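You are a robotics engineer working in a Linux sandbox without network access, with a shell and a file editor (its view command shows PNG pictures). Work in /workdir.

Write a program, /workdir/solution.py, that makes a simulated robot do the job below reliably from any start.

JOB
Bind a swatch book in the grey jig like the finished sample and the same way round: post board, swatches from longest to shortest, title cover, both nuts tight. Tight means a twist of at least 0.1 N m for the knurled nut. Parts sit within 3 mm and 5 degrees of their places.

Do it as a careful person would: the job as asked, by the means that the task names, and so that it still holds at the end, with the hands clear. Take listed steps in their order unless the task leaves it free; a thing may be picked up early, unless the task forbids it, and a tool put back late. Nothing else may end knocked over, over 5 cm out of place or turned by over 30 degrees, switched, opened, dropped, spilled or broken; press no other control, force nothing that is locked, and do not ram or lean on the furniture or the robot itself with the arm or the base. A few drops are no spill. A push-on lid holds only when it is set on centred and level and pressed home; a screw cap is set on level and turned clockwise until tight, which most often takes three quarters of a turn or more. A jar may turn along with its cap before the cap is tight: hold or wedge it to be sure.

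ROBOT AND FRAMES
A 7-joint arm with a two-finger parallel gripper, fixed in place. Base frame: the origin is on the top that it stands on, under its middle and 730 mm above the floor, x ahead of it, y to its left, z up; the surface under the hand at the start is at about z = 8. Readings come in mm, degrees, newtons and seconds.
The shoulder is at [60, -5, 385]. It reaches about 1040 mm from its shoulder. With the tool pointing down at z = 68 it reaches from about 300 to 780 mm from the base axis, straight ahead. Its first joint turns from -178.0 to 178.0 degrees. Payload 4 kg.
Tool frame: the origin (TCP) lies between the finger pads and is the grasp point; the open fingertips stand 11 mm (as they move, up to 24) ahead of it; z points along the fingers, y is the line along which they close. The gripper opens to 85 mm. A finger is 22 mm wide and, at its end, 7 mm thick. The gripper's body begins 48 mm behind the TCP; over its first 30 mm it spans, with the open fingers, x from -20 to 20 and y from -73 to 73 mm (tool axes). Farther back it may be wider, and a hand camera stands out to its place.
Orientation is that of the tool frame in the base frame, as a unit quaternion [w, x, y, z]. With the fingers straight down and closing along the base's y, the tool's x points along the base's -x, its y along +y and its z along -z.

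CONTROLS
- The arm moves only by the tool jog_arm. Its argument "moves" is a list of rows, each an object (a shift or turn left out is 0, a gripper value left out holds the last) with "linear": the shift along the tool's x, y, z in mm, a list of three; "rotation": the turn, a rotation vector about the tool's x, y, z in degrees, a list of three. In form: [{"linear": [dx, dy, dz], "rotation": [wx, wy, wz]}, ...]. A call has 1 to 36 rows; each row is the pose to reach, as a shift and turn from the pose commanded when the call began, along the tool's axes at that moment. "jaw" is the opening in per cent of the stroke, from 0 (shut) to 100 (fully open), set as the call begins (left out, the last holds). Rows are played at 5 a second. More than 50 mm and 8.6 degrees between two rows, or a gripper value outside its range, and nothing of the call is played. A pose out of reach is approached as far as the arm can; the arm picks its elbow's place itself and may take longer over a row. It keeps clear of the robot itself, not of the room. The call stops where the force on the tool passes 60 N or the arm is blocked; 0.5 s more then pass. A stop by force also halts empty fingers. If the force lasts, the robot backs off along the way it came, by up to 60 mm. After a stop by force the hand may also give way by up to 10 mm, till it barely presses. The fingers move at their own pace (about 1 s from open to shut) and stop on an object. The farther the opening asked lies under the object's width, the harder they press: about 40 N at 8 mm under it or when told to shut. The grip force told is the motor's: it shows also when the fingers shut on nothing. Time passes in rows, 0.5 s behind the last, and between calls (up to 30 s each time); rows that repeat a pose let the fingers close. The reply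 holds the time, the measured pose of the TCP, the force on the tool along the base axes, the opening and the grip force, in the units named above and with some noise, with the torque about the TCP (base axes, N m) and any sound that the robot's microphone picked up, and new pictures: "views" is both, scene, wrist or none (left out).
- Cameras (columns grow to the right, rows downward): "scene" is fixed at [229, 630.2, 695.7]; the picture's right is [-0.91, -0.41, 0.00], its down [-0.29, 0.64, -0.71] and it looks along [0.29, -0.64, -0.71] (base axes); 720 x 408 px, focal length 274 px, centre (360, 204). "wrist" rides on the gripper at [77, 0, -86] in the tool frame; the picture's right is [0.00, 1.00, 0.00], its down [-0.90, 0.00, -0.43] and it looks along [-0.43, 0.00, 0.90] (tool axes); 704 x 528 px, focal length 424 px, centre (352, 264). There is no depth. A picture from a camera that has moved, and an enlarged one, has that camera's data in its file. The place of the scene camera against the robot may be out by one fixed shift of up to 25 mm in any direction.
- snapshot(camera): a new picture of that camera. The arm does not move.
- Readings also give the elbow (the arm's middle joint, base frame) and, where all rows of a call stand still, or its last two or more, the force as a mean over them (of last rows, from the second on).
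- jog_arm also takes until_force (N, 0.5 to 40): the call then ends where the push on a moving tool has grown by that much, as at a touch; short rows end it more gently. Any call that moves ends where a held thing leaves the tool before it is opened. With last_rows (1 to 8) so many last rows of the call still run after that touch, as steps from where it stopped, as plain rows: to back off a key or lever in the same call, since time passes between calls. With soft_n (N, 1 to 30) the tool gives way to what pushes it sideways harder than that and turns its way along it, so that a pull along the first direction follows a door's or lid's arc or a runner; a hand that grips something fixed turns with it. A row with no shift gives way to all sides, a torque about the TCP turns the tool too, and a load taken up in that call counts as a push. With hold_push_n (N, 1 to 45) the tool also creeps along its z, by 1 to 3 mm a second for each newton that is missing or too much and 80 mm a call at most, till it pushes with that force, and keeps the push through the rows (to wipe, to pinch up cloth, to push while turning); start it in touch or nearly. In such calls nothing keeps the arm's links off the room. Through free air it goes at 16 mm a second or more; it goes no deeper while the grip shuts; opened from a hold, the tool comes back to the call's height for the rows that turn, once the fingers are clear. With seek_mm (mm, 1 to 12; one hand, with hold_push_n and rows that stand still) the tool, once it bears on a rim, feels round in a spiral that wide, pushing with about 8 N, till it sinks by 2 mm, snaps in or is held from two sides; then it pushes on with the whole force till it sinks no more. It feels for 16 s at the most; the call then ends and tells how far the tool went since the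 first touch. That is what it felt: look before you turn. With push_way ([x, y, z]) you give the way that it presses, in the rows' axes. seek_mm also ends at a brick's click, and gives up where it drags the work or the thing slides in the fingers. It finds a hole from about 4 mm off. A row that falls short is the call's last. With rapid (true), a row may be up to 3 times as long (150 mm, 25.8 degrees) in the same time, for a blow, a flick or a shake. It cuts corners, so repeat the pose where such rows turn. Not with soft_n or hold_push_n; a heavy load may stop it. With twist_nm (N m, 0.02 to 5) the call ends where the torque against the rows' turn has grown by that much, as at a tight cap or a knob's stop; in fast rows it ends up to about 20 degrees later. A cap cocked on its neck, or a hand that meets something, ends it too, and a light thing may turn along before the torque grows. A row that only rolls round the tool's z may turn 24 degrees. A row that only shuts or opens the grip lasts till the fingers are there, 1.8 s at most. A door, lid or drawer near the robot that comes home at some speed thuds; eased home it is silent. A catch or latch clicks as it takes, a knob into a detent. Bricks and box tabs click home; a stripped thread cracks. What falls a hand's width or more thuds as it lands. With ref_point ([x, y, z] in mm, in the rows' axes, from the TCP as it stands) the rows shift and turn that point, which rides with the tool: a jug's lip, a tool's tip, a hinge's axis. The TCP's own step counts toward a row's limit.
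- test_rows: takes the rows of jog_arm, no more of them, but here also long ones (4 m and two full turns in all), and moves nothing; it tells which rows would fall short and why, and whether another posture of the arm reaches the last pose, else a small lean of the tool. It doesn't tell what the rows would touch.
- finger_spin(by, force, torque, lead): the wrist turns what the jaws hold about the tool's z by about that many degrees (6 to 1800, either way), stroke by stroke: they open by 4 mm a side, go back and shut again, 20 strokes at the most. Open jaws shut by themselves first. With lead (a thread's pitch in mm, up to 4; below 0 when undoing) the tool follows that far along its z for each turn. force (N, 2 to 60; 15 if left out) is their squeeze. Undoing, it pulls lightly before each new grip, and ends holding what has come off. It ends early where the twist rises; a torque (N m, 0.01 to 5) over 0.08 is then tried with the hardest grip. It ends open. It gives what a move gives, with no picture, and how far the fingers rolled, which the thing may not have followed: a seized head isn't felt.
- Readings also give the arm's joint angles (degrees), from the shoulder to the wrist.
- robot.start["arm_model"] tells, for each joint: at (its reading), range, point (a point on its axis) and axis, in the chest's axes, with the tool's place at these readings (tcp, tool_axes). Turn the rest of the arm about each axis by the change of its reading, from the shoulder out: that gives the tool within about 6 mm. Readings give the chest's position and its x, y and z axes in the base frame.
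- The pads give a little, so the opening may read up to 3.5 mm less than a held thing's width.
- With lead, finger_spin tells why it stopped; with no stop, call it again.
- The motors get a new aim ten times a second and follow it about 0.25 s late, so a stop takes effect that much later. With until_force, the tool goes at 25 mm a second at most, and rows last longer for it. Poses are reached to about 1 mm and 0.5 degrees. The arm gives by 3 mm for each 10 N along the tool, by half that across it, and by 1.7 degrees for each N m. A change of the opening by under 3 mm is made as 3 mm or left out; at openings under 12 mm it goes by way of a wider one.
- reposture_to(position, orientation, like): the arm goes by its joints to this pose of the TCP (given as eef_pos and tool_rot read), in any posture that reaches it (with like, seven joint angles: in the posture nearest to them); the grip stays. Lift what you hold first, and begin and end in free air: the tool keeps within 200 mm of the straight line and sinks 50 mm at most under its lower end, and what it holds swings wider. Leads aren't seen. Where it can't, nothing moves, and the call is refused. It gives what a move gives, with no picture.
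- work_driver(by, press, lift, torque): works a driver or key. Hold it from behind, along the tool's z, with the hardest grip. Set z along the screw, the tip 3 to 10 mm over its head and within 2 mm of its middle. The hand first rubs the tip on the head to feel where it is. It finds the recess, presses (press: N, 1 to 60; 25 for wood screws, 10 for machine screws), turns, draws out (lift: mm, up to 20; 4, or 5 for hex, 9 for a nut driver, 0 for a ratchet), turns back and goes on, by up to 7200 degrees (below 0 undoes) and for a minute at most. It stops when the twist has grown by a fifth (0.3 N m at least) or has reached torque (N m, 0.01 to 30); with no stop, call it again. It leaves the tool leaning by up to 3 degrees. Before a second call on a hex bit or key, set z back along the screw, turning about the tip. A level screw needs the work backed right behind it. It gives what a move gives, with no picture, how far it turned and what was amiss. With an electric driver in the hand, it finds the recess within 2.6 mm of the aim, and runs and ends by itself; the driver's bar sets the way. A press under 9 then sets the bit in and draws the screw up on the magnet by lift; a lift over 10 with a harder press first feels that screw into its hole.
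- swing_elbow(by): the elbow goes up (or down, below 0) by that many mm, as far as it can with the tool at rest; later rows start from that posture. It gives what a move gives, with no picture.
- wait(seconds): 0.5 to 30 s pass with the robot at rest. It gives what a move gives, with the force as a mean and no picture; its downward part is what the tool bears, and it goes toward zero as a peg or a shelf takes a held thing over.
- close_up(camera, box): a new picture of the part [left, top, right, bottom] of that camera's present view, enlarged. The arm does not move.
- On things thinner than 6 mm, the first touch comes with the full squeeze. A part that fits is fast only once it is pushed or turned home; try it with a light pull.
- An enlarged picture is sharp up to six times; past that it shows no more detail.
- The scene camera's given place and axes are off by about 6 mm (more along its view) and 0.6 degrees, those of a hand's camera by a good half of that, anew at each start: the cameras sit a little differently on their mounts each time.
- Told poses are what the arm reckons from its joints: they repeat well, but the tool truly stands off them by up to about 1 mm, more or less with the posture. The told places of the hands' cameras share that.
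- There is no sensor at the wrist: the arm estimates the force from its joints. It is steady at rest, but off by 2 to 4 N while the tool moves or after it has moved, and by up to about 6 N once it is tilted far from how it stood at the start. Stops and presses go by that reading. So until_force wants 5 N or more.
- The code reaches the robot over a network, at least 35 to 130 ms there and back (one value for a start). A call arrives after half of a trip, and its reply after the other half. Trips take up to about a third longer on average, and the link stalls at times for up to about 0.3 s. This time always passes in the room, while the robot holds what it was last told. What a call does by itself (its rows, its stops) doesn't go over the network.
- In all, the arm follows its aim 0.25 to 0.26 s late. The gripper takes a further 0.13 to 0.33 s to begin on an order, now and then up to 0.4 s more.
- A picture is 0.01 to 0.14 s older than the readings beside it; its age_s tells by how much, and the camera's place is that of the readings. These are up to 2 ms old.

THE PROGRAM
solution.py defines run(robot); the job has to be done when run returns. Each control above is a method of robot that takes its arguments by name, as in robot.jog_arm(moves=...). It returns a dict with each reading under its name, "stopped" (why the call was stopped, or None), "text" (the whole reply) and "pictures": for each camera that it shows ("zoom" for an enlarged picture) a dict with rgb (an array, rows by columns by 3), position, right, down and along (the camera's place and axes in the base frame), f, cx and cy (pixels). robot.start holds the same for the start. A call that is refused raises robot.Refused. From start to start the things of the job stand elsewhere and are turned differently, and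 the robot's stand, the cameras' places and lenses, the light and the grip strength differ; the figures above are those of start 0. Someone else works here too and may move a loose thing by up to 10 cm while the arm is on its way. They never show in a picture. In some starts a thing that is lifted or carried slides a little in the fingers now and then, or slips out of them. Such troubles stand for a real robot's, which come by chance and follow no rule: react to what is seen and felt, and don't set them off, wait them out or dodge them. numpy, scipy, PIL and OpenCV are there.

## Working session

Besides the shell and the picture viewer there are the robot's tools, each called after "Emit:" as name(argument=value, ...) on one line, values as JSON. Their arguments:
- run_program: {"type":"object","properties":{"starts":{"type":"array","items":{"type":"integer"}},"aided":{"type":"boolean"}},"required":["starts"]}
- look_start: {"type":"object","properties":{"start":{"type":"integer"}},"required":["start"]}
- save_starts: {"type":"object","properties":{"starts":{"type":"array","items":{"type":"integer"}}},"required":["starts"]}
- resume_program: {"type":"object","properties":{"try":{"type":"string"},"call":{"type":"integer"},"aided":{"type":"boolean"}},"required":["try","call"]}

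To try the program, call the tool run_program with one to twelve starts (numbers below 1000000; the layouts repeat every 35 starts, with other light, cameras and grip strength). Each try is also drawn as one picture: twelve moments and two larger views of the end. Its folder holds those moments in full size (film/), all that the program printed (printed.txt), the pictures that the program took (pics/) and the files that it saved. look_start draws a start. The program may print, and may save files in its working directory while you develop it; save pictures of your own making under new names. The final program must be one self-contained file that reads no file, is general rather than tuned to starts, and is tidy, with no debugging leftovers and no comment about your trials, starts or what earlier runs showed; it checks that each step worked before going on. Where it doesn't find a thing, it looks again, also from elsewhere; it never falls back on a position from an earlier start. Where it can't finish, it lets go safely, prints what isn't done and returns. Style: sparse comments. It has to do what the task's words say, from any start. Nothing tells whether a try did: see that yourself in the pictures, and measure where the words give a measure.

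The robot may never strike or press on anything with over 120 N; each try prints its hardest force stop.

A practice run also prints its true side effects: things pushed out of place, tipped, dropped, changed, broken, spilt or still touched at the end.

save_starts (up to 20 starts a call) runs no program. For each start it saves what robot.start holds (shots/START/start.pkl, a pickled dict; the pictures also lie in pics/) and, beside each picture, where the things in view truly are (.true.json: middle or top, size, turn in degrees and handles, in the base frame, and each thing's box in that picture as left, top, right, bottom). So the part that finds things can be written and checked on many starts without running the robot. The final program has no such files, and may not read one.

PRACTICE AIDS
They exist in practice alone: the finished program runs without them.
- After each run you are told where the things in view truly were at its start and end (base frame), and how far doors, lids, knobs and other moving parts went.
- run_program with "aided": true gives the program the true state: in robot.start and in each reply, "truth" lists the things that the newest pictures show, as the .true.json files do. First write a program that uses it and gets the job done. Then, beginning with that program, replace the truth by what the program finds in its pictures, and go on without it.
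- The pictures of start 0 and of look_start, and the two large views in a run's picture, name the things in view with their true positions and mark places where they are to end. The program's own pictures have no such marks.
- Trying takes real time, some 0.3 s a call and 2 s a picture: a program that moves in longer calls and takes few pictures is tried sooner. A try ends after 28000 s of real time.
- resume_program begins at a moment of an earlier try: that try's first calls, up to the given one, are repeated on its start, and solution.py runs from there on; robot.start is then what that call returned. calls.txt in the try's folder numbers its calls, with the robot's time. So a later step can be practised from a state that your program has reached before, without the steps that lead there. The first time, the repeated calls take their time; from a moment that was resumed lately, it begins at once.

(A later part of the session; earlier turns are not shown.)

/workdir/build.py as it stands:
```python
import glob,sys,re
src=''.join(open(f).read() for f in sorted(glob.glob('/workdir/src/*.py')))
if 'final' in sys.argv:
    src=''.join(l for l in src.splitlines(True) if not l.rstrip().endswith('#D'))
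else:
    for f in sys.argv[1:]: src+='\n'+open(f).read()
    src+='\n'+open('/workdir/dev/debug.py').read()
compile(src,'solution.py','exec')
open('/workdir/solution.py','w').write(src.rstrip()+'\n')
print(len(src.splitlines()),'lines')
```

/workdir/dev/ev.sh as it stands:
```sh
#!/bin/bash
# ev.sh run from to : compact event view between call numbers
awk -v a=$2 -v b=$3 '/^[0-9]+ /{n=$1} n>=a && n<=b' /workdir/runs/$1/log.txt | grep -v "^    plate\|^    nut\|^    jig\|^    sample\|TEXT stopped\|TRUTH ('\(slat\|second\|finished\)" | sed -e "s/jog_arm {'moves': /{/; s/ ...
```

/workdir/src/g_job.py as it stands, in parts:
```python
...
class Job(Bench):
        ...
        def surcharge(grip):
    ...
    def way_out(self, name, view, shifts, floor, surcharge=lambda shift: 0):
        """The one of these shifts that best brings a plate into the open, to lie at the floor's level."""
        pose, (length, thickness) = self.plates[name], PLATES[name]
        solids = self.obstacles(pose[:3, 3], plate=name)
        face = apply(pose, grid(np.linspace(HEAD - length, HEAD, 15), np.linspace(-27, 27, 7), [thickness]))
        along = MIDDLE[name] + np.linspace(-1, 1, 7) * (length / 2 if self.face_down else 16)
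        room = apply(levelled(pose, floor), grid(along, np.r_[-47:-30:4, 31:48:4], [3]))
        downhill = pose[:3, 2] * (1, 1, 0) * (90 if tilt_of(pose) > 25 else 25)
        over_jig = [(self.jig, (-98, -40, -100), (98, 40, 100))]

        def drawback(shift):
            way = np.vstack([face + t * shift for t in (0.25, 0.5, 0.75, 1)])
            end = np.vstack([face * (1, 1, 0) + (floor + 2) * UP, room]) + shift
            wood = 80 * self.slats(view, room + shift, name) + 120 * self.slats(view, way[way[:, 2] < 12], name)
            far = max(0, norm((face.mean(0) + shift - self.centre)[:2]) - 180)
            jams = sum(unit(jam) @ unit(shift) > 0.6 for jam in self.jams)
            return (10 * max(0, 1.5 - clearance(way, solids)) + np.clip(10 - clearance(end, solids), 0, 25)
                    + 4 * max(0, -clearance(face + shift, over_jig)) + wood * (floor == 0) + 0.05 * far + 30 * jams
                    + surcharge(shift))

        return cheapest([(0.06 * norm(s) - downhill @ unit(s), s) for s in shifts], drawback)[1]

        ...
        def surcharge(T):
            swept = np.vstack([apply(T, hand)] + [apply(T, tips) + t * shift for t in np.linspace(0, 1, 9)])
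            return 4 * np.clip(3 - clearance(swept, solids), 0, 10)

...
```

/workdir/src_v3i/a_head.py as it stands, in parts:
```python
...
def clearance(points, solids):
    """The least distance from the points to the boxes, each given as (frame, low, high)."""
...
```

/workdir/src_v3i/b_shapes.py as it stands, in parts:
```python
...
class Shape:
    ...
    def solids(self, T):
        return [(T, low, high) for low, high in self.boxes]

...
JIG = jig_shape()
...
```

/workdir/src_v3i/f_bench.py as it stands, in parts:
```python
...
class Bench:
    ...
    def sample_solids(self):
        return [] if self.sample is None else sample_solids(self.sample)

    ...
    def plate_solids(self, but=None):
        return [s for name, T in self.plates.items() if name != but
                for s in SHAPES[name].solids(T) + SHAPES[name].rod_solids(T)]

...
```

Emit:
resume_program(try="024_start22", call=243, aided=true)

```text
start 22: the program ran to its end; ended at 558 s after 47 calls; force stops 0; side effects: none; picture: runs/056_start22/film.png
truly, at the start (base frame, mm): post board middle [543.0, 329.0, 31.0], turned -156.0 degrees; paper swatch middle [312.0, 150.0, 10.0], turned -177.0 degrees; paper swatch middle [738.0, 209.0, 10.0], turned -164.0 degrees; paper swatch middle [304.0, 318.0, 10.0], turned -177.0 degrees; paper swatch middle [783.0, 47.0, 10.0], turned -164.0 degrees; paper swatch middle [316.0, 66.0, 10.0], turned -177.0 degrees; paper swatch middle [715.0, 290.0, 10.0], turned -164.0 degrees; paper swatch middle [760.0, 128.0, 10.0], turned -164.0 degrees; title cover middle [308.0, 234.0, 10.0], turned -177.0 degrees; knurled nut middle [611.0, 78.0, 6.0], turned 84.0 degrees; knurled nut middle [597.0, 227.0, 6.0],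 turned 176.0 degrees; slat rest middle [310.0, 192.0, 4.0], turned -177.0 degrees; slat rest middle [530.0, 320.0, 4.0], turned 180.0 degrees
truly, at the end (base frame, mm): post board middle [530.0, 140.0, 31.0], turned 180.0 degrees; paper swatch middle [535.0, 140.0, 13.0], turned 180.0 degrees; paper swatch middle [540.0, 139.0, 18.0], turned 180.0 degrees; paper swatch middle [545.0, 139.0, 22.0], turned 180.0 degrees; paper swatch middle [550.0, 139.0, 26.0], turned 180.0 degrees; paper swatch middle [555.0, 139.0, 31.0], turned 180.0 degrees; paper swatch middle [560.0, 140.0, 35.0], turned 180.0 degrees; paper swatch middle [565.0, 140.0, 40.0], turned 180.0 degrees; title cover middle [570.0, 139.0, 44.0], turned 180.0 degrees; knurled nut middle [611.0, 78.0, 6.0], turned 84.0 degrees; knurled nut middle [598.0, 232.0, 6.0], turned -172.0 degrees; finished sample middle [511.0, 4.0, 37.0], turned -178.0 degrees; slat rest middle [749.0, 168.0, 4.0], turned -164.0 degrees; slat rest middle [530.0, 320.0, 4.0], turned -180.0 degrees; slat rest middle [310.0, 192.0, 4.0], turned -177.0 degrees
The swatch book is bound and both nuts are tight.
```

Emit:
resume_program(try="023_start13", call=264, aided=true)

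```text
start 13: the program ran to its end; ended at 651 s after 55 calls; force stops 1, the hardest at 60 N; side effects: none; picture: runs/057_start13/film.png
truly, at the start (base frame, mm): post board middle [426.0, 268.0, 28.0], turned 65.0 degrees; paper swatch middle [306.0, 102.0, 10.0], turned -171.0 degrees; paper swatch middle [781.0, 238.0, 10.0], turned 178.0 degrees; paper swatch middle [279.0, 268.0, 10.0], turned -171.0 degrees; paper swatch middle [774.0, 70.0, 10.0], turned 178.0 degrees; paper swatch middle [319.0, 19.0, 10.0], turned -171.0 degrees; paper swatch middle [785.0, 322.0, 10.0], turned 178.0 degrees; paper swatch middle [778.0, 154.0, 10.0], turned 178.0 degrees; title cover middle [292.0, 185.0, 10.0], turned -171.0 degrees; knurled nut middle [619.0, 193.0, 6.0], turned -101.0 degrees; knurled nut middle [562.0, 233.0, 6.0], turned -108.0 degrees; slat rest middle [530.0, 320.0, 4.0], turned -180.0 degrees; slat rest middle [299.0, 144.0, 4.0], turned -171.0 degrees; finished sample middle [521.0, -20.0, 37.0], turned -159.0 degrees; slat rest middle [779.0, 196.0, 4.0], turned 178.0 degrees
truly, at the end (base frame, mm): post board middle [530.0, 140.0, 31.0], turned -180.0 degrees; paper swatch middle [535.0, 140.0, 13.0], turned -180.0 degrees; paper swatch middle [541.0, 140.0, 18.0], turned -180.0 degrees; paper swatch middle [546.0, 141.0, 22.0], turned 180.0 degrees; paper swatch middle [551.0, 140.0, 26.0], turned 180.0 degrees; paper swatch middle [556.0, 141.0, 31.0], turned 180.0 degrees; paper swatch middle [561.0, 141.0, 35.0], turned 180.0 degrees; paper swatch middle [566.0, 140.0, 40.0], turned 180.0 degrees; title cover middle [571.0, 140.0, 44.0], turned -180.0 degrees; knurled nut middle [619.0, 193.0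, 6.0], turned -101.0 degrees; knurled nut middle [559.0, 265.0, 6.0], turned -118.0 degrees; finished sample middle [521.0, -20.0, 37.0], turned -159.0 degrees; slat rest middle [530.0, 330.0, 4.0], turned 178.0 degrees; slat rest middle [780.0, 196.0, 4.0], turned 178.0 degrees; slat rest middle [299.0, 144.0, 4.0], turned -171.0 degrees
The swatch book is bound and both nuts are tight.
```

```bash
cd /workdir && cat > dev/sh.sh <<'EOF'
#!/bin/bash
for r in "$@"; do echo == $r; /workdir/dev/ev.sh $r 1 200 "  T (\|^## grip" | grep "^## \(hover\|drag\|shove\|TROUB\)\|hold_push\|{30, uf\|{2[3-9], uf.*force\|heard" | cut -c1-135 | head -40; done
EOF
chmod +x dev/sh.sh; dev/sh.sh 056_start22 057_start13
```

```text
== 056_start22
## hover title cover [548.26 181.38 21.39 -54.17 0.14 0.15] 0.87
## drag [548.26 183.81 46.83 180. 0. 81.12] [-30. 51.96 0. ]
5 {23, uf: 6.0} [548.2, 184.9, 60.1] F [2.4, 3, 3.3] w 0.0 18.6 stopped in row 13: force
6 {19, uf: 15, 'hold_push_n': 8} [517.5, 236.2, 29.8] F [2.1, 0.3, 0.8] w 0.0 18.7 
## hover title cover [547.93 178.94 22.09 -56.27 0.04 0.03] 0.86
## shove [483.31 184.32 34.18 180. 0. -77.97] [107.58 22.93 0. ]
15 {30, uf: 6.0} [597.8, 209, 35] F [-0.3, 1, 2.3] w 0.0 14.8 
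## hover title cover [633.06 202.14 7.73 -18.76 0.58 11.23] 0.72
## TROUBLE ('title cover',) the fingers missed the title cover
## hover title cover [633.9 200.13 8.42 -13.97 2.55 10.07] 0.77
## hover title cover [633.97 200.44 8.82 -14.05 2.75 10.22] 0.81
== 057_start13
## hover title cover [537.08 203.56 4.52 -8.73 -0.58 -4.38] 0.79
## drag [537.08 204.02 31.17 180. 0. 23.73] [-106.25 28.47 0. ]
6 {35, uf: 15, 'hold_push_n': 8} [491.5, 218.7, 29.3] F [-1, -1.1, -0.3] w 6.1 0.6 stopped in row 18: the force on the tool passed its 
## hover title cover [529.69 208.36 0.19 0.06 0.05 -2.08] 0.89
## drag [529.69 208.35 26.87 180. 0. 24.5 ] [-106.25 28.47 0. ]
15 {35, uf: 15, 'hold_push_n': 8} [508.3, 216.2, 26.7] F [1, -1.6, 1.3] w 0.0 27.0 stopped in row 11: force
## hover title cover [507.24 216.5 0.03 0.02 -0.1 -2.15] 0.95
## drag [507.24 216.5 26.71 180. 0. 26.42] [-15.53 57.96 0. ]
24 {19, uf: 15, 'hold_push_n': 8} [494.4, 272.9, 26.6] F [-0.1, -3.5, 6.9] w 0.0 27.1 
## hover title cover [495.66 265.79 0.39 0.19 -0.02 -2.34] 0.91
## drag [495.66 265.78 27.07 180. 0. 31.94] [ -6.47 -24.15 0. ]
33 {8, uf: 15, 'hold_push_n': 8} [491.9, 245, 26.7] F [0.4, 2, 8.2] w 0.0 26.7 
## hover title cover [491.91 246.78 0.2 0.02 0.03 -2.48] 0.93
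```

```bash
cd /workdir && python3 - <<'EOF'
import sys; sys.path.insert(0,'/workdir/dev'); from ed import *
sub('g_job.py','''        over_jig = [(self.jig, (-98, -40, -100), (98, 40, 100))]
''','''        jig, over_jig = JIG.solids(self.jig), [(self.jig, (-98, -40, -100), (98, 40, 100))]
''')
sub('g_job.py','''            return (10 * max(0, 1.5 - clearance(way, solids)) + np.clip(10 - clearance(end, solids), 0, 25)
                    + 4 * max(0, -clearance(face + shift, over_jig)) + wood * (floor == 0) + 0.05 * far + 30 * jams
                    + surcharge(shift))
''','''            return (6 * max(0, 1.5 - clearance(way, solids)) + np.clip(10 - clearance(end, solids), 0, 25)
                    + 8 * max(0, 3 - clearance(way, jig)) + 4 * max(0, -clearance(face + shift, over_jig))
                    + wood * (floor == 0) + 0.05 * far + 30 * jams + surcharge(shift))
''')
EOF
python3 build.py dev/resume.py
```

```text
2232 lines
```

Emit:
resume_program(try="023_start13", call=264, aided=true)

```text
start 13: the program ran to its end; ended at 610 s after 36 calls; force stops 0; side effects: none; picture: runs/058_start13/film.png
truly, at the start (base frame, mm): post board middle [426.0, 268.0, 28.0], turned 65.0 degrees; paper swatch middle [306.0, 102.0, 10.0], turned -171.0 degrees; paper swatch middle [781.0, 238.0, 10.0], turned 178.0 degrees; paper swatch middle [279.0, 268.0, 10.0], turned -171.0 degrees; paper swatch middle [774.0, 70.0, 10.0], turned 178.0 degrees; paper swatch middle [319.0, 19.0, 10.0], turned -171.0 degrees; paper swatch middle [785.0, 322.0, 10.0], turned 178.0 degrees; paper swatch middle [778.0, 154.0, 10.0], turned 178.0 degrees; title cover middle [292.0, 185.0, 10.0], turned -171.0 degrees; knurled nut middle [619.0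, 193.0, 6.0], turned -101.0 degrees; knurled nut middle [562.0, 233.0, 6.0], turned -108.0 degrees; slat rest middle [530.0, 320.0, 4.0], turned -180.0 degrees; slat rest middle [299.0, 144.0, 4.0], turned -171.0 degrees; finished sample middle [521.0, -20.0, 37.0], turned -159.0 degrees; slat rest middle [779.0, 196.0, 4.0], turned 178.0 degrees
truly, at the end (base frame, mm): post board middle [530.0, 140.0, 31.0], turned -180.0 degrees; paper swatch middle [535.0, 140.0, 13.0], turned -180.0 degrees; paper swatch middle [541.0, 140.0, 18.0], turned -180.0 degrees; paper swatch middle [546.0, 141.0, 22.0], turned 180.0 degrees; paper swatch middle [551.0, 140.0, 26.0], turned 180.0 degrees; paper swatch middle [556.0, 141.0, 31.0], turned 180.0 degrees; paper swatch middle [561.0, 141.0, 35.0], turned 180.0 degrees; paper swatch middle [566.0, 140.0, 40.0], turned 180.0 degrees; title cover middle [570.0, 140.0, 44.0], turned -180.0 degrees; knurled nut middle [619.0, 193.0, 6.0], turned -101.0 degrees; knurled nut middle [558.0, 264.0, 6.0], turned -115.0 degrees; finished sample middle [521.0, -20.0, 37.0], turned -159.0 degrees; slat rest middle [530.0, 320.0, 4.0], turned -180.0 degrees; slat rest middle [780.0, 196.0, 4.0], turned 178.0 degrees; slat rest middle [299.0, 144.0, 4.0], turned -171.0 degrees
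The swatch book is bound and both nuts are tight.
```

Emit:
resume_program(try="025_start32", call=80, aided=true)

```text
start 32: the program ran to its end; ended at 335 s after 57 calls; force stops 0; side effects: none; picture: runs/059_start32/film.png
truly, at the start (base frame, mm): post board middle [533.0, 299.0, 31.0], turned 17.0 degrees; paper swatch middle [283.0, 139.0, 10.0], turned 166.0 degrees; paper swatch middle [730.0, 246.0, 10.0], turned 178.0 degrees; paper swatch middle [325.0, 302.0, 10.0], turned 166.0 degrees; paper swatch middle [724.0, 78.0, 10.0], turned 178.0 degrees; paper swatch middle [263.0, 57.0, 10.0], turned 166.0 degrees; paper swatch middle [733.0, 330.0, 10.0], turned 178.0 degrees; paper swatch middle [727.0, 162.0, 10.0], turned 178.0 degrees; title cover middle [304.0, 220.0, 10.0], turned 166.0 degrees; knurled nut middle [638.0, 386.0, 6.0], turned 152.0 degrees; finished sample middle [575.0, -61.0, 37.0], turned -165.0 degrees; slat rest middle [518.0, 302.0, 4.0], turned 163.0 degrees; slat rest middle [728.0, 204.0, 4.0], turned 178.0 degrees; slat rest middle [294.0, 180.0, 4.0], turned 166.0 degrees
truly, at the end (base frame, mm): post board middle [530.0, 140.0, 31.0], turned -180.0 degrees; paper swatch middle [535.0, 140.0, 13.0], turned -180.0 degrees; paper swatch middle [540.0, 140.0, 18.0], turned 180.0 degrees; paper swatch middle [325.0, 302.0, 10.0], turned 166.0 degrees; paper swatch middle [733.0, 79.0, 10.0], turned 171.0 degrees; paper swatch middle [263.0, 57.0, 10.0], turned 166.0 degrees; paper swatch middle [771.0, 328.0, 10.0], turned 172.0 degrees; paper swatch middle [746.0, 162.0, 10.0], turned 171.0 degrees; title cover middle [304.0, 220.0, 10.0], turned 166.0 degrees; knurled nut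 middle [638.0, 386.0, 6.0], turned 152.0 degrees; slat rest middle [520.0, 310.0, 4.0], turned 169.0 degrees; finished sample middle [575.0, -61.0, 37.0], turned -165.0 degrees; slat rest middle [753.0, 203.0, 4.0], turned 171.0 degrees; slat rest middle [294.0, 180.0, 4.0], turned 166.0 degrees
truly, parts that move: second left window sash turns from 0 (shut) to 80 (open) degrees: 0 at the start, 0 to 0 on the way, 0 at the end
The swatch book is bound and both nuts are tight.
```

Emit:
resume_program(try="026_start69", call=88, aided=true)

```text
start 69: the program ran to its end; ended at 314 s after 45 calls; force stops 0; side effects: none; picture: runs/060_start69/film.png
truly, at the start (base frame, mm): post board middle [553.0, 247.0, 31.0], turned -57.0 degrees; paper swatch middle [238.0, 100.0, 10.0], turned 167.0 degrees; paper swatch middle [713.0, 242.0, 10.0], turned 175.0 degrees; paper swatch middle [275.0, 264.0, 10.0], turned 167.0 degrees; paper swatch middle [697.0, 75.0, 10.0], turned 175.0 degrees; paper swatch middle [220.0, 18.0, 10.0], turned 167.0 degrees; paper swatch middle [721.0, 325.0, 10.0], turned 175.0 degrees; paper swatch middle [705.0, 158.0, 10.0], turned 175.0 degrees; title cover middle [257.0, 182.0, 10.0], turned 167.0 degrees; knurled nut middle [366.0, 173.0, 6.0], turned -4.0 degrees; knurled nut middle [419.0, 232.0, 6.0], turned 34.0 degrees; finished sample middle [446.0, -61.0, 37.0], turned 165.0 degrees; second left window handle middle [235.0, -229.0, 447.0], turned to 0.0 degrees (shut 0.0, open 90.0); slat rest middle [709.0, 200.0, 4.0], turned 175.0 degrees; second left window sash middle [489.0, -303.0, 585.0], turned to 0.0 degrees (shut 0.0, open 80.0); slat rest middle [247.0, 141.0, 4.0], turned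 167.0 degrees
truly, at the end (base frame, mm): post board middle [480.0, 140.0, 31.0], turned 180.0 degrees; paper swatch middle [485.0, 140.0, 13.0], turned 180.0 degrees; paper swatch middle [491.0, 140.0, 18.0], turned 179.0 degrees; paper swatch middle [495.0, 140.0, 22.0], turned 179.0 degrees; paper swatch middle [697.0, 75.0, 10.0], turned 175.0 degrees; paper swatch middle [220.0, 18.0, 10.0], turned 167.0 degrees; paper swatch middle [721.0, 325.0, 10.0], turned 175.0 degrees; paper swatch middle [705.0, 158.0, 10.0], turned 175.0 degrees; title cover middle [257.0, 182.0, 10.0], turned 167.0 degrees; knurled nut middle [366.0, 173.0, 6.0], turned -4.0 degrees; knurled nut middle [420.0, 237.0, 6.0], turned 42.0 degrees; slat rest middle [480.0, 320.0, 4.0], turned 180.0 degrees; finished sample middle [446.0, -61.0, 37.0], turned 165.0 degrees; slat rest middle [709.0, 200.0, 4.0], turned 175.0 degrees; slat rest middle [247.0, 141.0, 4.0], turned 167.0 degrees
truly, parts that move: second left window handle turns from 0 (shut) to 90 (open) degrees: 0 at the start, 0 to 0 on the way, 0 at the end; second left window sash turns from 0 (shut) to 80 (open) degrees: 0 at the start, 0 to 0 on the way, 0 at the end
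The swatch book is bound and both nuts are tight.
```

```bash
cd /workdir && dev/sh.sh 058_start13 059_start32 060_start69
```

```text
== 058_start13
## hover title cover [537.13 203.56 4.91 -8.71 -0.95 -4.41] 0.78
## drag [537.12 204.01 31.56 180. 0. 23.73] [-73.61 42.5 0. ]
6 {27, uf: 15, 'hold_push_n': 8} [466.3, 246.6, 26.1] F [1.8, -2.6, 7.7] w 0.0 26.5 
## hover title cover [515.71 217.41 -0.37 0.12 0.03 -5.9 ] 0.96
## TROUBLE ('title cover',) the fingers missed the title cover
## hover title cover [516.71 217.47 -0.07 0.07 0.04 -5.84] 0.94
== 059_start32
## hover blue swatch [552.32 191.96 9.65 -20.2 -0.17 0.08] 0.94
## drag [522.3 210.37 31.25 180. 0. 24.95] [-17.68 17.68 0. ]
6 {8, uf: 15, 'hold_push_n': 8} [506.8, 225, 28.1] F [-2.3, -0.9, 2.9] w 0.0 17.4 stopped in row 8: force
## hover blue swatch [553.52 191.25 9.82 -20.15 0.16 0.75] 0.95
## shove [430.41 166.97 41.18 180. 0. 24.75] [99.89 46.06 0. ]
15 {30, uf: 6.0} [538.9, 217.1, 40.9] F [-0.5, -0.1, 0.6] w 0.0 19.5 
## hover blue swatch [572.11 202.87 4.69 -9.1 -0. 1.66] 0.91
## TROUBLE ('blue swatch',) something is in the way beside the blue swatch
## hover blue swatch [572.04 202.43 4.64 -9.01 0.11 1.76] 0.95
## TROUBLE ('blue swatch',) something is in the way beside the blue swatch
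## hover blue swatch [571.9 202.43 4.76 -9.04 0.13 1.74] 0.82
## drag [541.9 202.23 32.96 180. 0. 23.24] [106.25 28.47 0. ]
35 {35, uf: 15, 'hold_push_n': 8} [649.6, 230.6, 28.3] F [-2.5, -0.8, 9.6] w 0.0 13.8 
## hover blue swatch [671.53 231. 0.5 0.13 -0.29 -0.88] 0.97
== 060_start69
## hover green swatch [497.81 186.06 11.77 -25.26 -0.07 -0.07] 0.96
## drag [472.78 171.73 47.17 180. 0. 23.26] [73.61 42.5 0. ]
6 {27, uf: 15, 'hold_push_n': 8} [546.6, 213.5, 32.8] F [-1.3, -0.8, 4.8] w 0.0 26.8 
## hover green swatch [503.39 192.58 10.13 -21.8 0.11 -2.46] 0.94
## shove [389.11 175.11 41.18 180. 0. 21.54] [102.32 40.38 0. ]
15 {30, uf: 6.0} [499.1, 217.5, 40.5] F [0.7, -1.5, 1.1] w 0.0 23.4 
## hover green swatch [510.84 200.96 4.93 -9.43 0.3 2.9 ] 0.95
## drag [485.86 200.43 33.18 180. 0. 25.84] [95.26 55. 0. ]
23 {35, uf: 15, 'hold_push_n': 8} [583.3, 254.4, 28] F [-0.2, -2.9, 8] w 0.0 23.0 
## hover green swatch [594.06 252.24 0.21 0.03 -0.11 6.81] 0.94
```

```bash
cd /workdir && ls runs | tail -3 && python3 - <<'EOF'
import sys; sys.path.insert(0,'/workdir/dev'); from ed import *
sub('g_job.py','''        jig, over_jig = JIG.solids(self.jig), [(self.jig, (-98, -40, -100), (98, 40, 100))]
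''','''        firm = JIG.solids(self.jig) + self.sample_solids() + self.plate_solids(name)
        over_jig = [(self.jig, (-98, -40, -100), (98, 40, 100))]
''')
sub('g_job.py','8 * max(0, 3 - clearance(way, jig))','8 * max(0, 3 - clearance(way, firm))')
EOF
sed -n '/def way_out/,/def pick_plate/p' src/g_job.py; sed -n '/def plate_solids/,/^$/p;/def sample_solids/,/^$/p' src/f_bench.py; cat dev/faults.py
```

```text
058_start13
059_start32
060_start69
    def way_out(self, name, view, shifts, floor, surcharge=lambda shift: 0):
        """The one of these shifts that best brings a plate into the open, to lie at the floor's level."""
        pose, (length, thickness) = self.plates[name], PLATES[name]
        solids = self.obstacles(pose[:3, 3], plate=name)
        face = apply(pose, grid(np.linspace(HEAD - length, HEAD, 15), np.linspace(-27, 27, 7), [thickness]))
        along = MIDDLE[name] + np.linspace(-1, 1, 7) * (length / 2 if self.face_down else 16)
        room = apply(levelled(pose, floor), grid(along, np.r_[-47:-30:4, 31:48:4], [3]))
        downhill = pose[:3, 2] * (1, 1, 0) * (90 if tilt_of(pose) > 25 else 25)
        firm = JIG.solids(self.jig) + self.sample_solids() + self.plate_solids(name)
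        over_jig = [(self.jig, (-98, -40, -100), (98, 40, 100))]

        def drawback(shift):
            way = np.vstack([face + t * shift for t in (0.25, 0.5, 0.75, 1)])
            end = np.vstack([face * (1, 1, 0) + (floor + 2) * UP, room]) + shift
            wood = 80 * self.slats(view, room + shift, name) + 120 * self.slats(view, way[way[:, 2] < 12], name)
            far = max(0, norm((face.mean(0) + shift - self.centre)[:2]) - 180)
            jams = sum(unit(jam) @ unit(shift) > 0.6 for jam in self.jams)
            return (6 * max(0, 1.5 - clearance(way, solids)) + np.clip(10 - clearance(end, solids), 0, 25)
                    + 8 * max(0, 3 - clearance(way, firm)) + 4 * max(0, -clearance(face + shift, over_jig))
                    + wood * (floor == 0) + 0.05 * far + 30 * jams + surcharge(shift))

        return cheapest([(0.06 * norm(s) - downhill @ unit(s), s) for s in shifts], drawback)[1]

    def choose_touch(self, name, options, shift):
        """Of the (cost, pose) options for the shut fingers, the best one to make that shift from, with its cost."""
        hand, solids = hand_points(0), self.obstacles(self.plates[name][:3, 3], plate=name)
        tips = hand[hand[:, 2] > 0][::3]

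        def surcharge(T):
            swept = np.vstack([apply(T, hand)] + [apply(T, tips) + t * shift for t in np.linspace(0, 1, 9)])
            return 4 * np.clip(3 - clearance(swept, solids), 0, 10)

        strains = [self.arm.strain(T, frame(shift) @ T, raised(T, 60)) for _, T in options]
        costed = [(cost + 6 * strain + 100 * (strain > 1), T) for (cost, T), strain in zip(options, strains)]
        return cheapest(costed, surcharge)

    def lower_shut(self, T, by):
        self.arm.move(raised(T, max(self.arm.aim[2, 3] - T[2, 3], 60)), opening=0, hold=4)
        self.arm.move(raised(T, by))

    def bear_along(self, shift, way, force, step):
        """Shifts the fingers while they keep pushing that way, and draws them back."""
        arm = self.arm
        if arm.feel(frame(shift) @ arm.aim, 15.0, step, hold_push_n=force, push_way=(way @ arm.aim[:3, :3]).tolist()):
            self.jams.append(shift)
        arm.aim = frame(way * (way @ (arm.pose - arm.aim)[:3, 3])) @ arm.aim
        arm.move(frame((arm.pose - arm.aim)[:3, 3] - 3 * way) @ arm.aim, free=False)

    def drag(self, name, view):
        """Draws a plate into the open under the shut fingers; returns how far they went."""
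        arm, pose, thickness = self.arm, self.plates[name], PLATES[name][1]
        steep = tilt_of(pose) > 25
        # A rest may follow the plate, so there the drag is short and light.
        on_rest = tilt_of(pose) < 3 and abs(pose[2, 3] - REST_TOP) < 2
        floor, push, sizes = (REST_TOP, 5.0, [20]) if on_rest else (0.0, 8.0, [25, 40, 60, 85, 110])
        shift = self.way_out(name, view, [size * way for size in sizes for way in ring(1.0, 24)], floor)
        # Pressing low spares a rest under the plate, but the fingers slide off a slope unless they press high.
        height_cost = -0.6 if steep or self.shifts % 4 != 1 else 0.5
        options = []
        for along, across, roll, pitch in grid([0, -20, 20], range(-18, 19, 6), range(-90, 91, 30), [0, -15, 15, -30, 30]):
            spot = apply(pose, (MIDDLE[name] + along, across, thickness))
            T = backed(frame(spot, down(arm.bearing(spot) + roll, pitch)), tip_ahead(0))
            options.append((0.1 * np.hypot(along, across) + height_cost * spot[2] + 0.2 * abs(pitch) + 0.01 * abs(roll), T))
        T = self.choose_touch(name, options, shift)[1]
        say("drag", show(T), shift)  #D
        self.lower_shut(T, 32 if steep else 20)
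        if arm.feel(raised(T, -12)):
            self.bear_along(shift, -UP, push, 3.2)
        return (arm.aim - T)[:3, 3] * (1, 1, 0)

    def shove(self, name, view):
        """Pushes a plate into the open by one of its ends; returns how far the fingers went."""
        arm, pose, (length, thickness) = self.arm, self.plates[name], PLATES[name]
        axis = unit(pose[:3, 0] * (1, 1, 0))
        middle = apply(pose, (MIDDLE[name], 0, 0))
        tip = grid([-11, 0, 11], [-7, 0, 7], [tip_ahead(0)])

        def touch(shift):
            way, options = unit(shift), []
            for across, height, quarter in grid(range(-18, 19, 6), [1, 10.5, 17.5, 26], range(0, 360, 90)):
                spot = apply(pose, (MIDDLE[name] - np.sign(way @ axis) * length / 2, across, thickness))
                if height == 1 or height < spot[2] - 2:
                    yaw = np.degrees(np.arctan2(way[1], way[0])) + quarter
                    T = backed(frame((*(spot - 18 * way)[:2], height), down(yaw)), tip_ahead(0))
                    wood = 60 * self.slats(view, apply(T, tip), name) * (height < REST_TOP)
                    options.append((0.2 * abs(np.cross(way, spot - middle)[2]) + 0.2 * height + wood, T))
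            return self.choose_touch(name, options, shift)

        shifts = [turn("z", veer) @ axis * size for veer, size in grid([0, -12, 12, -24, 24], [-110, -85, -60, 60, 85, 110])]
        shift = self.way_out(name, view, shifts, 0.0, lambda shift: touch(shift)[0])
        T = touch(shift)[1]
        say("shove", show(T), shift)  #D
        self.lower_shut(T, 20)
        if arm.feel(T):
            arm.move(raised(arm.aim, 3))
        if arm.feel(frame(shift + 8 * unit(shift)) @ arm.aim, step=4.0):
            # Where the plate is stopped, its end follows the fingers sideways, away from the jig.
            aside = np.cross(UP, axis)
            self.bear_along(50 * aside * np.sign(aside @ (middle - self.jig[:3, 3])), unit(shift), 6.0, 1.5)
        return (arm.aim - T)[:3, 3] * (1, 1, 0)

    def refit_loose(self, name, view):
        solids = self.sample_solids() + self.book_solids()
        return refit_plate(name, self.plates[name], view, ASKEW if name == BOARD else LYING, ASKEW, solids, self.face_down)

    def approach_plate(self, name):
        """Looks at the plate from above till it lies where it was last seen; returns the grip to take."""
        arm = self.arm
        for _ in range(6):
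            expected = self.plates[name]
            middle = apply(expected, (MIDDLE[name], 0, 0))
            grip, cost = self.choose_grip(name)
            above = expected @ grip
            if cost >= BLOCKED:
                above = frame(middle + 20 * UP, down(arm.bearing(middle) + np.clip(arm.roll_of(above), -100, 100), 10))
            arm.rise(TRAVEL)
            view = arm.look(backed(above, HOVER), opening=66)
            fit = self.refit_loose(name, view)
            if fit.quality < GOOD:
                other = self.sight_plate(name, view, middle, 130)
                fit = other if other and other.quality > fit.quality else fit
            if fit.quality < FAIR:
                self.mirages.append(middle)
                self.locate_plate(name)
                continue
            say("hover", name, show(fit.pose), round(fit.quality, 2))  #D
            self.plates[name] = fit.pose
            self.face_down = self.round > 0 and untitled(view, fit.pose) if name == COVER else fit.face_down
            grip, cost = self.choose_grip(name, view)
            if name != BOARD and (cost >= BLOCKED or self.misses >= 2):
                self.takes, self.misses = [], 0
                self.shifts += 1
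                shift = (self.drag if self.shifts % 2 or tilt_of(fit.pose) < 5 else self.shove)(name, view)
                self.plates[name] = frame(shift) @ fit.pose
                arm.move(raised(arm.aim, 30))
                self.locate_plate(name)
            elif apart(fit.pose, expected)[0] < 6 and apart(fit.pose, expected)[1] < 5:
                return grip
        raise Trouble(f"the {name} cannot be reached")

    def pick_plate(self, name):
    def sample_solids(self):
        return [] if self.sample is None else sample_solids(self.sample)

    def plate_solids(self, but=None):
        return [s for name, T in self.plates.items() if name != but
                for s in SHAPES[name].solids(T) + SHAPES[name].rod_solids(T)]

# practice only: opens the fingers on the way, to exercise the recoveries
FAULT = dict(plate=0.4, nut=0.9, per_part=1, per_nut=2, far=420, seed=7)
class Faulty:
    def __init__(s, robot):
        s._r = robot; s.start = robot.start; s.Refused = robot.Refused; s.last = robot.start; s.jaw = 100; s.left = None; s.was = False
        s.rng = np.random.default_rng(int(robot.start['pictures']['wrist']['rgb'].astype(np.int64).sum()) + FAULT.get('seed', 0)); s.done = {}; s.job = None
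    def __getattr__(s, name):
        f = getattr(s._r, name)
        def call(**kw):
            s.last = f(**kw); return s.last
        return call
    def jog_arm(s, **kw):
        job = JOBS[-1] if JOBS else None
        holding = job is not None and job.way_back is not None and s.last['gripper_force'] > 4 and s.last['width'] > 3
        if holding and not s.was:
            nut = len(job.bound) == len(PLATES); key = (len(job.bound), len(job.screwed))
            s.left = None
            if s.done.get(key, 0) < FAULT['per_nut' if nut else 'per_part'] and s.rng.random() < FAULT['nut' if nut else 'plate']:
                s.left = s.rng.uniform(25, FAULT['far']); s.key = key
        s.was = holding
        s.jaw = kw.get('jaw', s.jaw)
        if holding and s.left is not None and 'until_force' not in kw:
            Ts = [np.eye(4)] + [nudged(np.eye(4), np.r_[m['linear'], np.radians(m['rotation'])]) for m in kw['moves']]
            for k in range(1, len(Ts)):
                s.left -= apart(Ts[k - 1], Ts[k])[0]
                if s.left < 0:
                    s.left = None; s.done[s.key] = s.done.get(s.key, 0) + 1
                    rows = lambda A, Bs: [{'linear': offset(A, B)[:3].tolist(), 'rotation': np.degrees(offset(A, B)[3:]).tolist()} for B in Bs]
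                    j = max(0, k - 2)
                    if j: s._r.jog_arm(moves=rows(Ts[0], Ts[1:j + 1]))
                    s._r.jog_arm(moves=rows(Ts[j], Ts[j + 1:k + 2]), jaw=min(100, (s.last['width'] + 6) / 0.852))
                    r = dict(s._r.jog_arm(moves=rows(Ts[0], [Ts[0]] * 3), jaw=s.jaw))
                    r['stopped'] = 'INJECTED the held thing left the tool'; s.last = r
                    return r
        s.last = s._r.jog_arm(**kw); return s.last
JOBS = []
_Job = Job
class Job(_Job):
    def __init__(s, robot):
        super().__init__(Faulty(robot)); JOBS.append(s)
```

```bash
cd /workdir && sed -i 's/seed=7/seed=8/' dev/faults.py && python3 build.py dev/faults.py && rm -rf src_v3j && cp -r src src_v3j
```

```text
2255 lines
```

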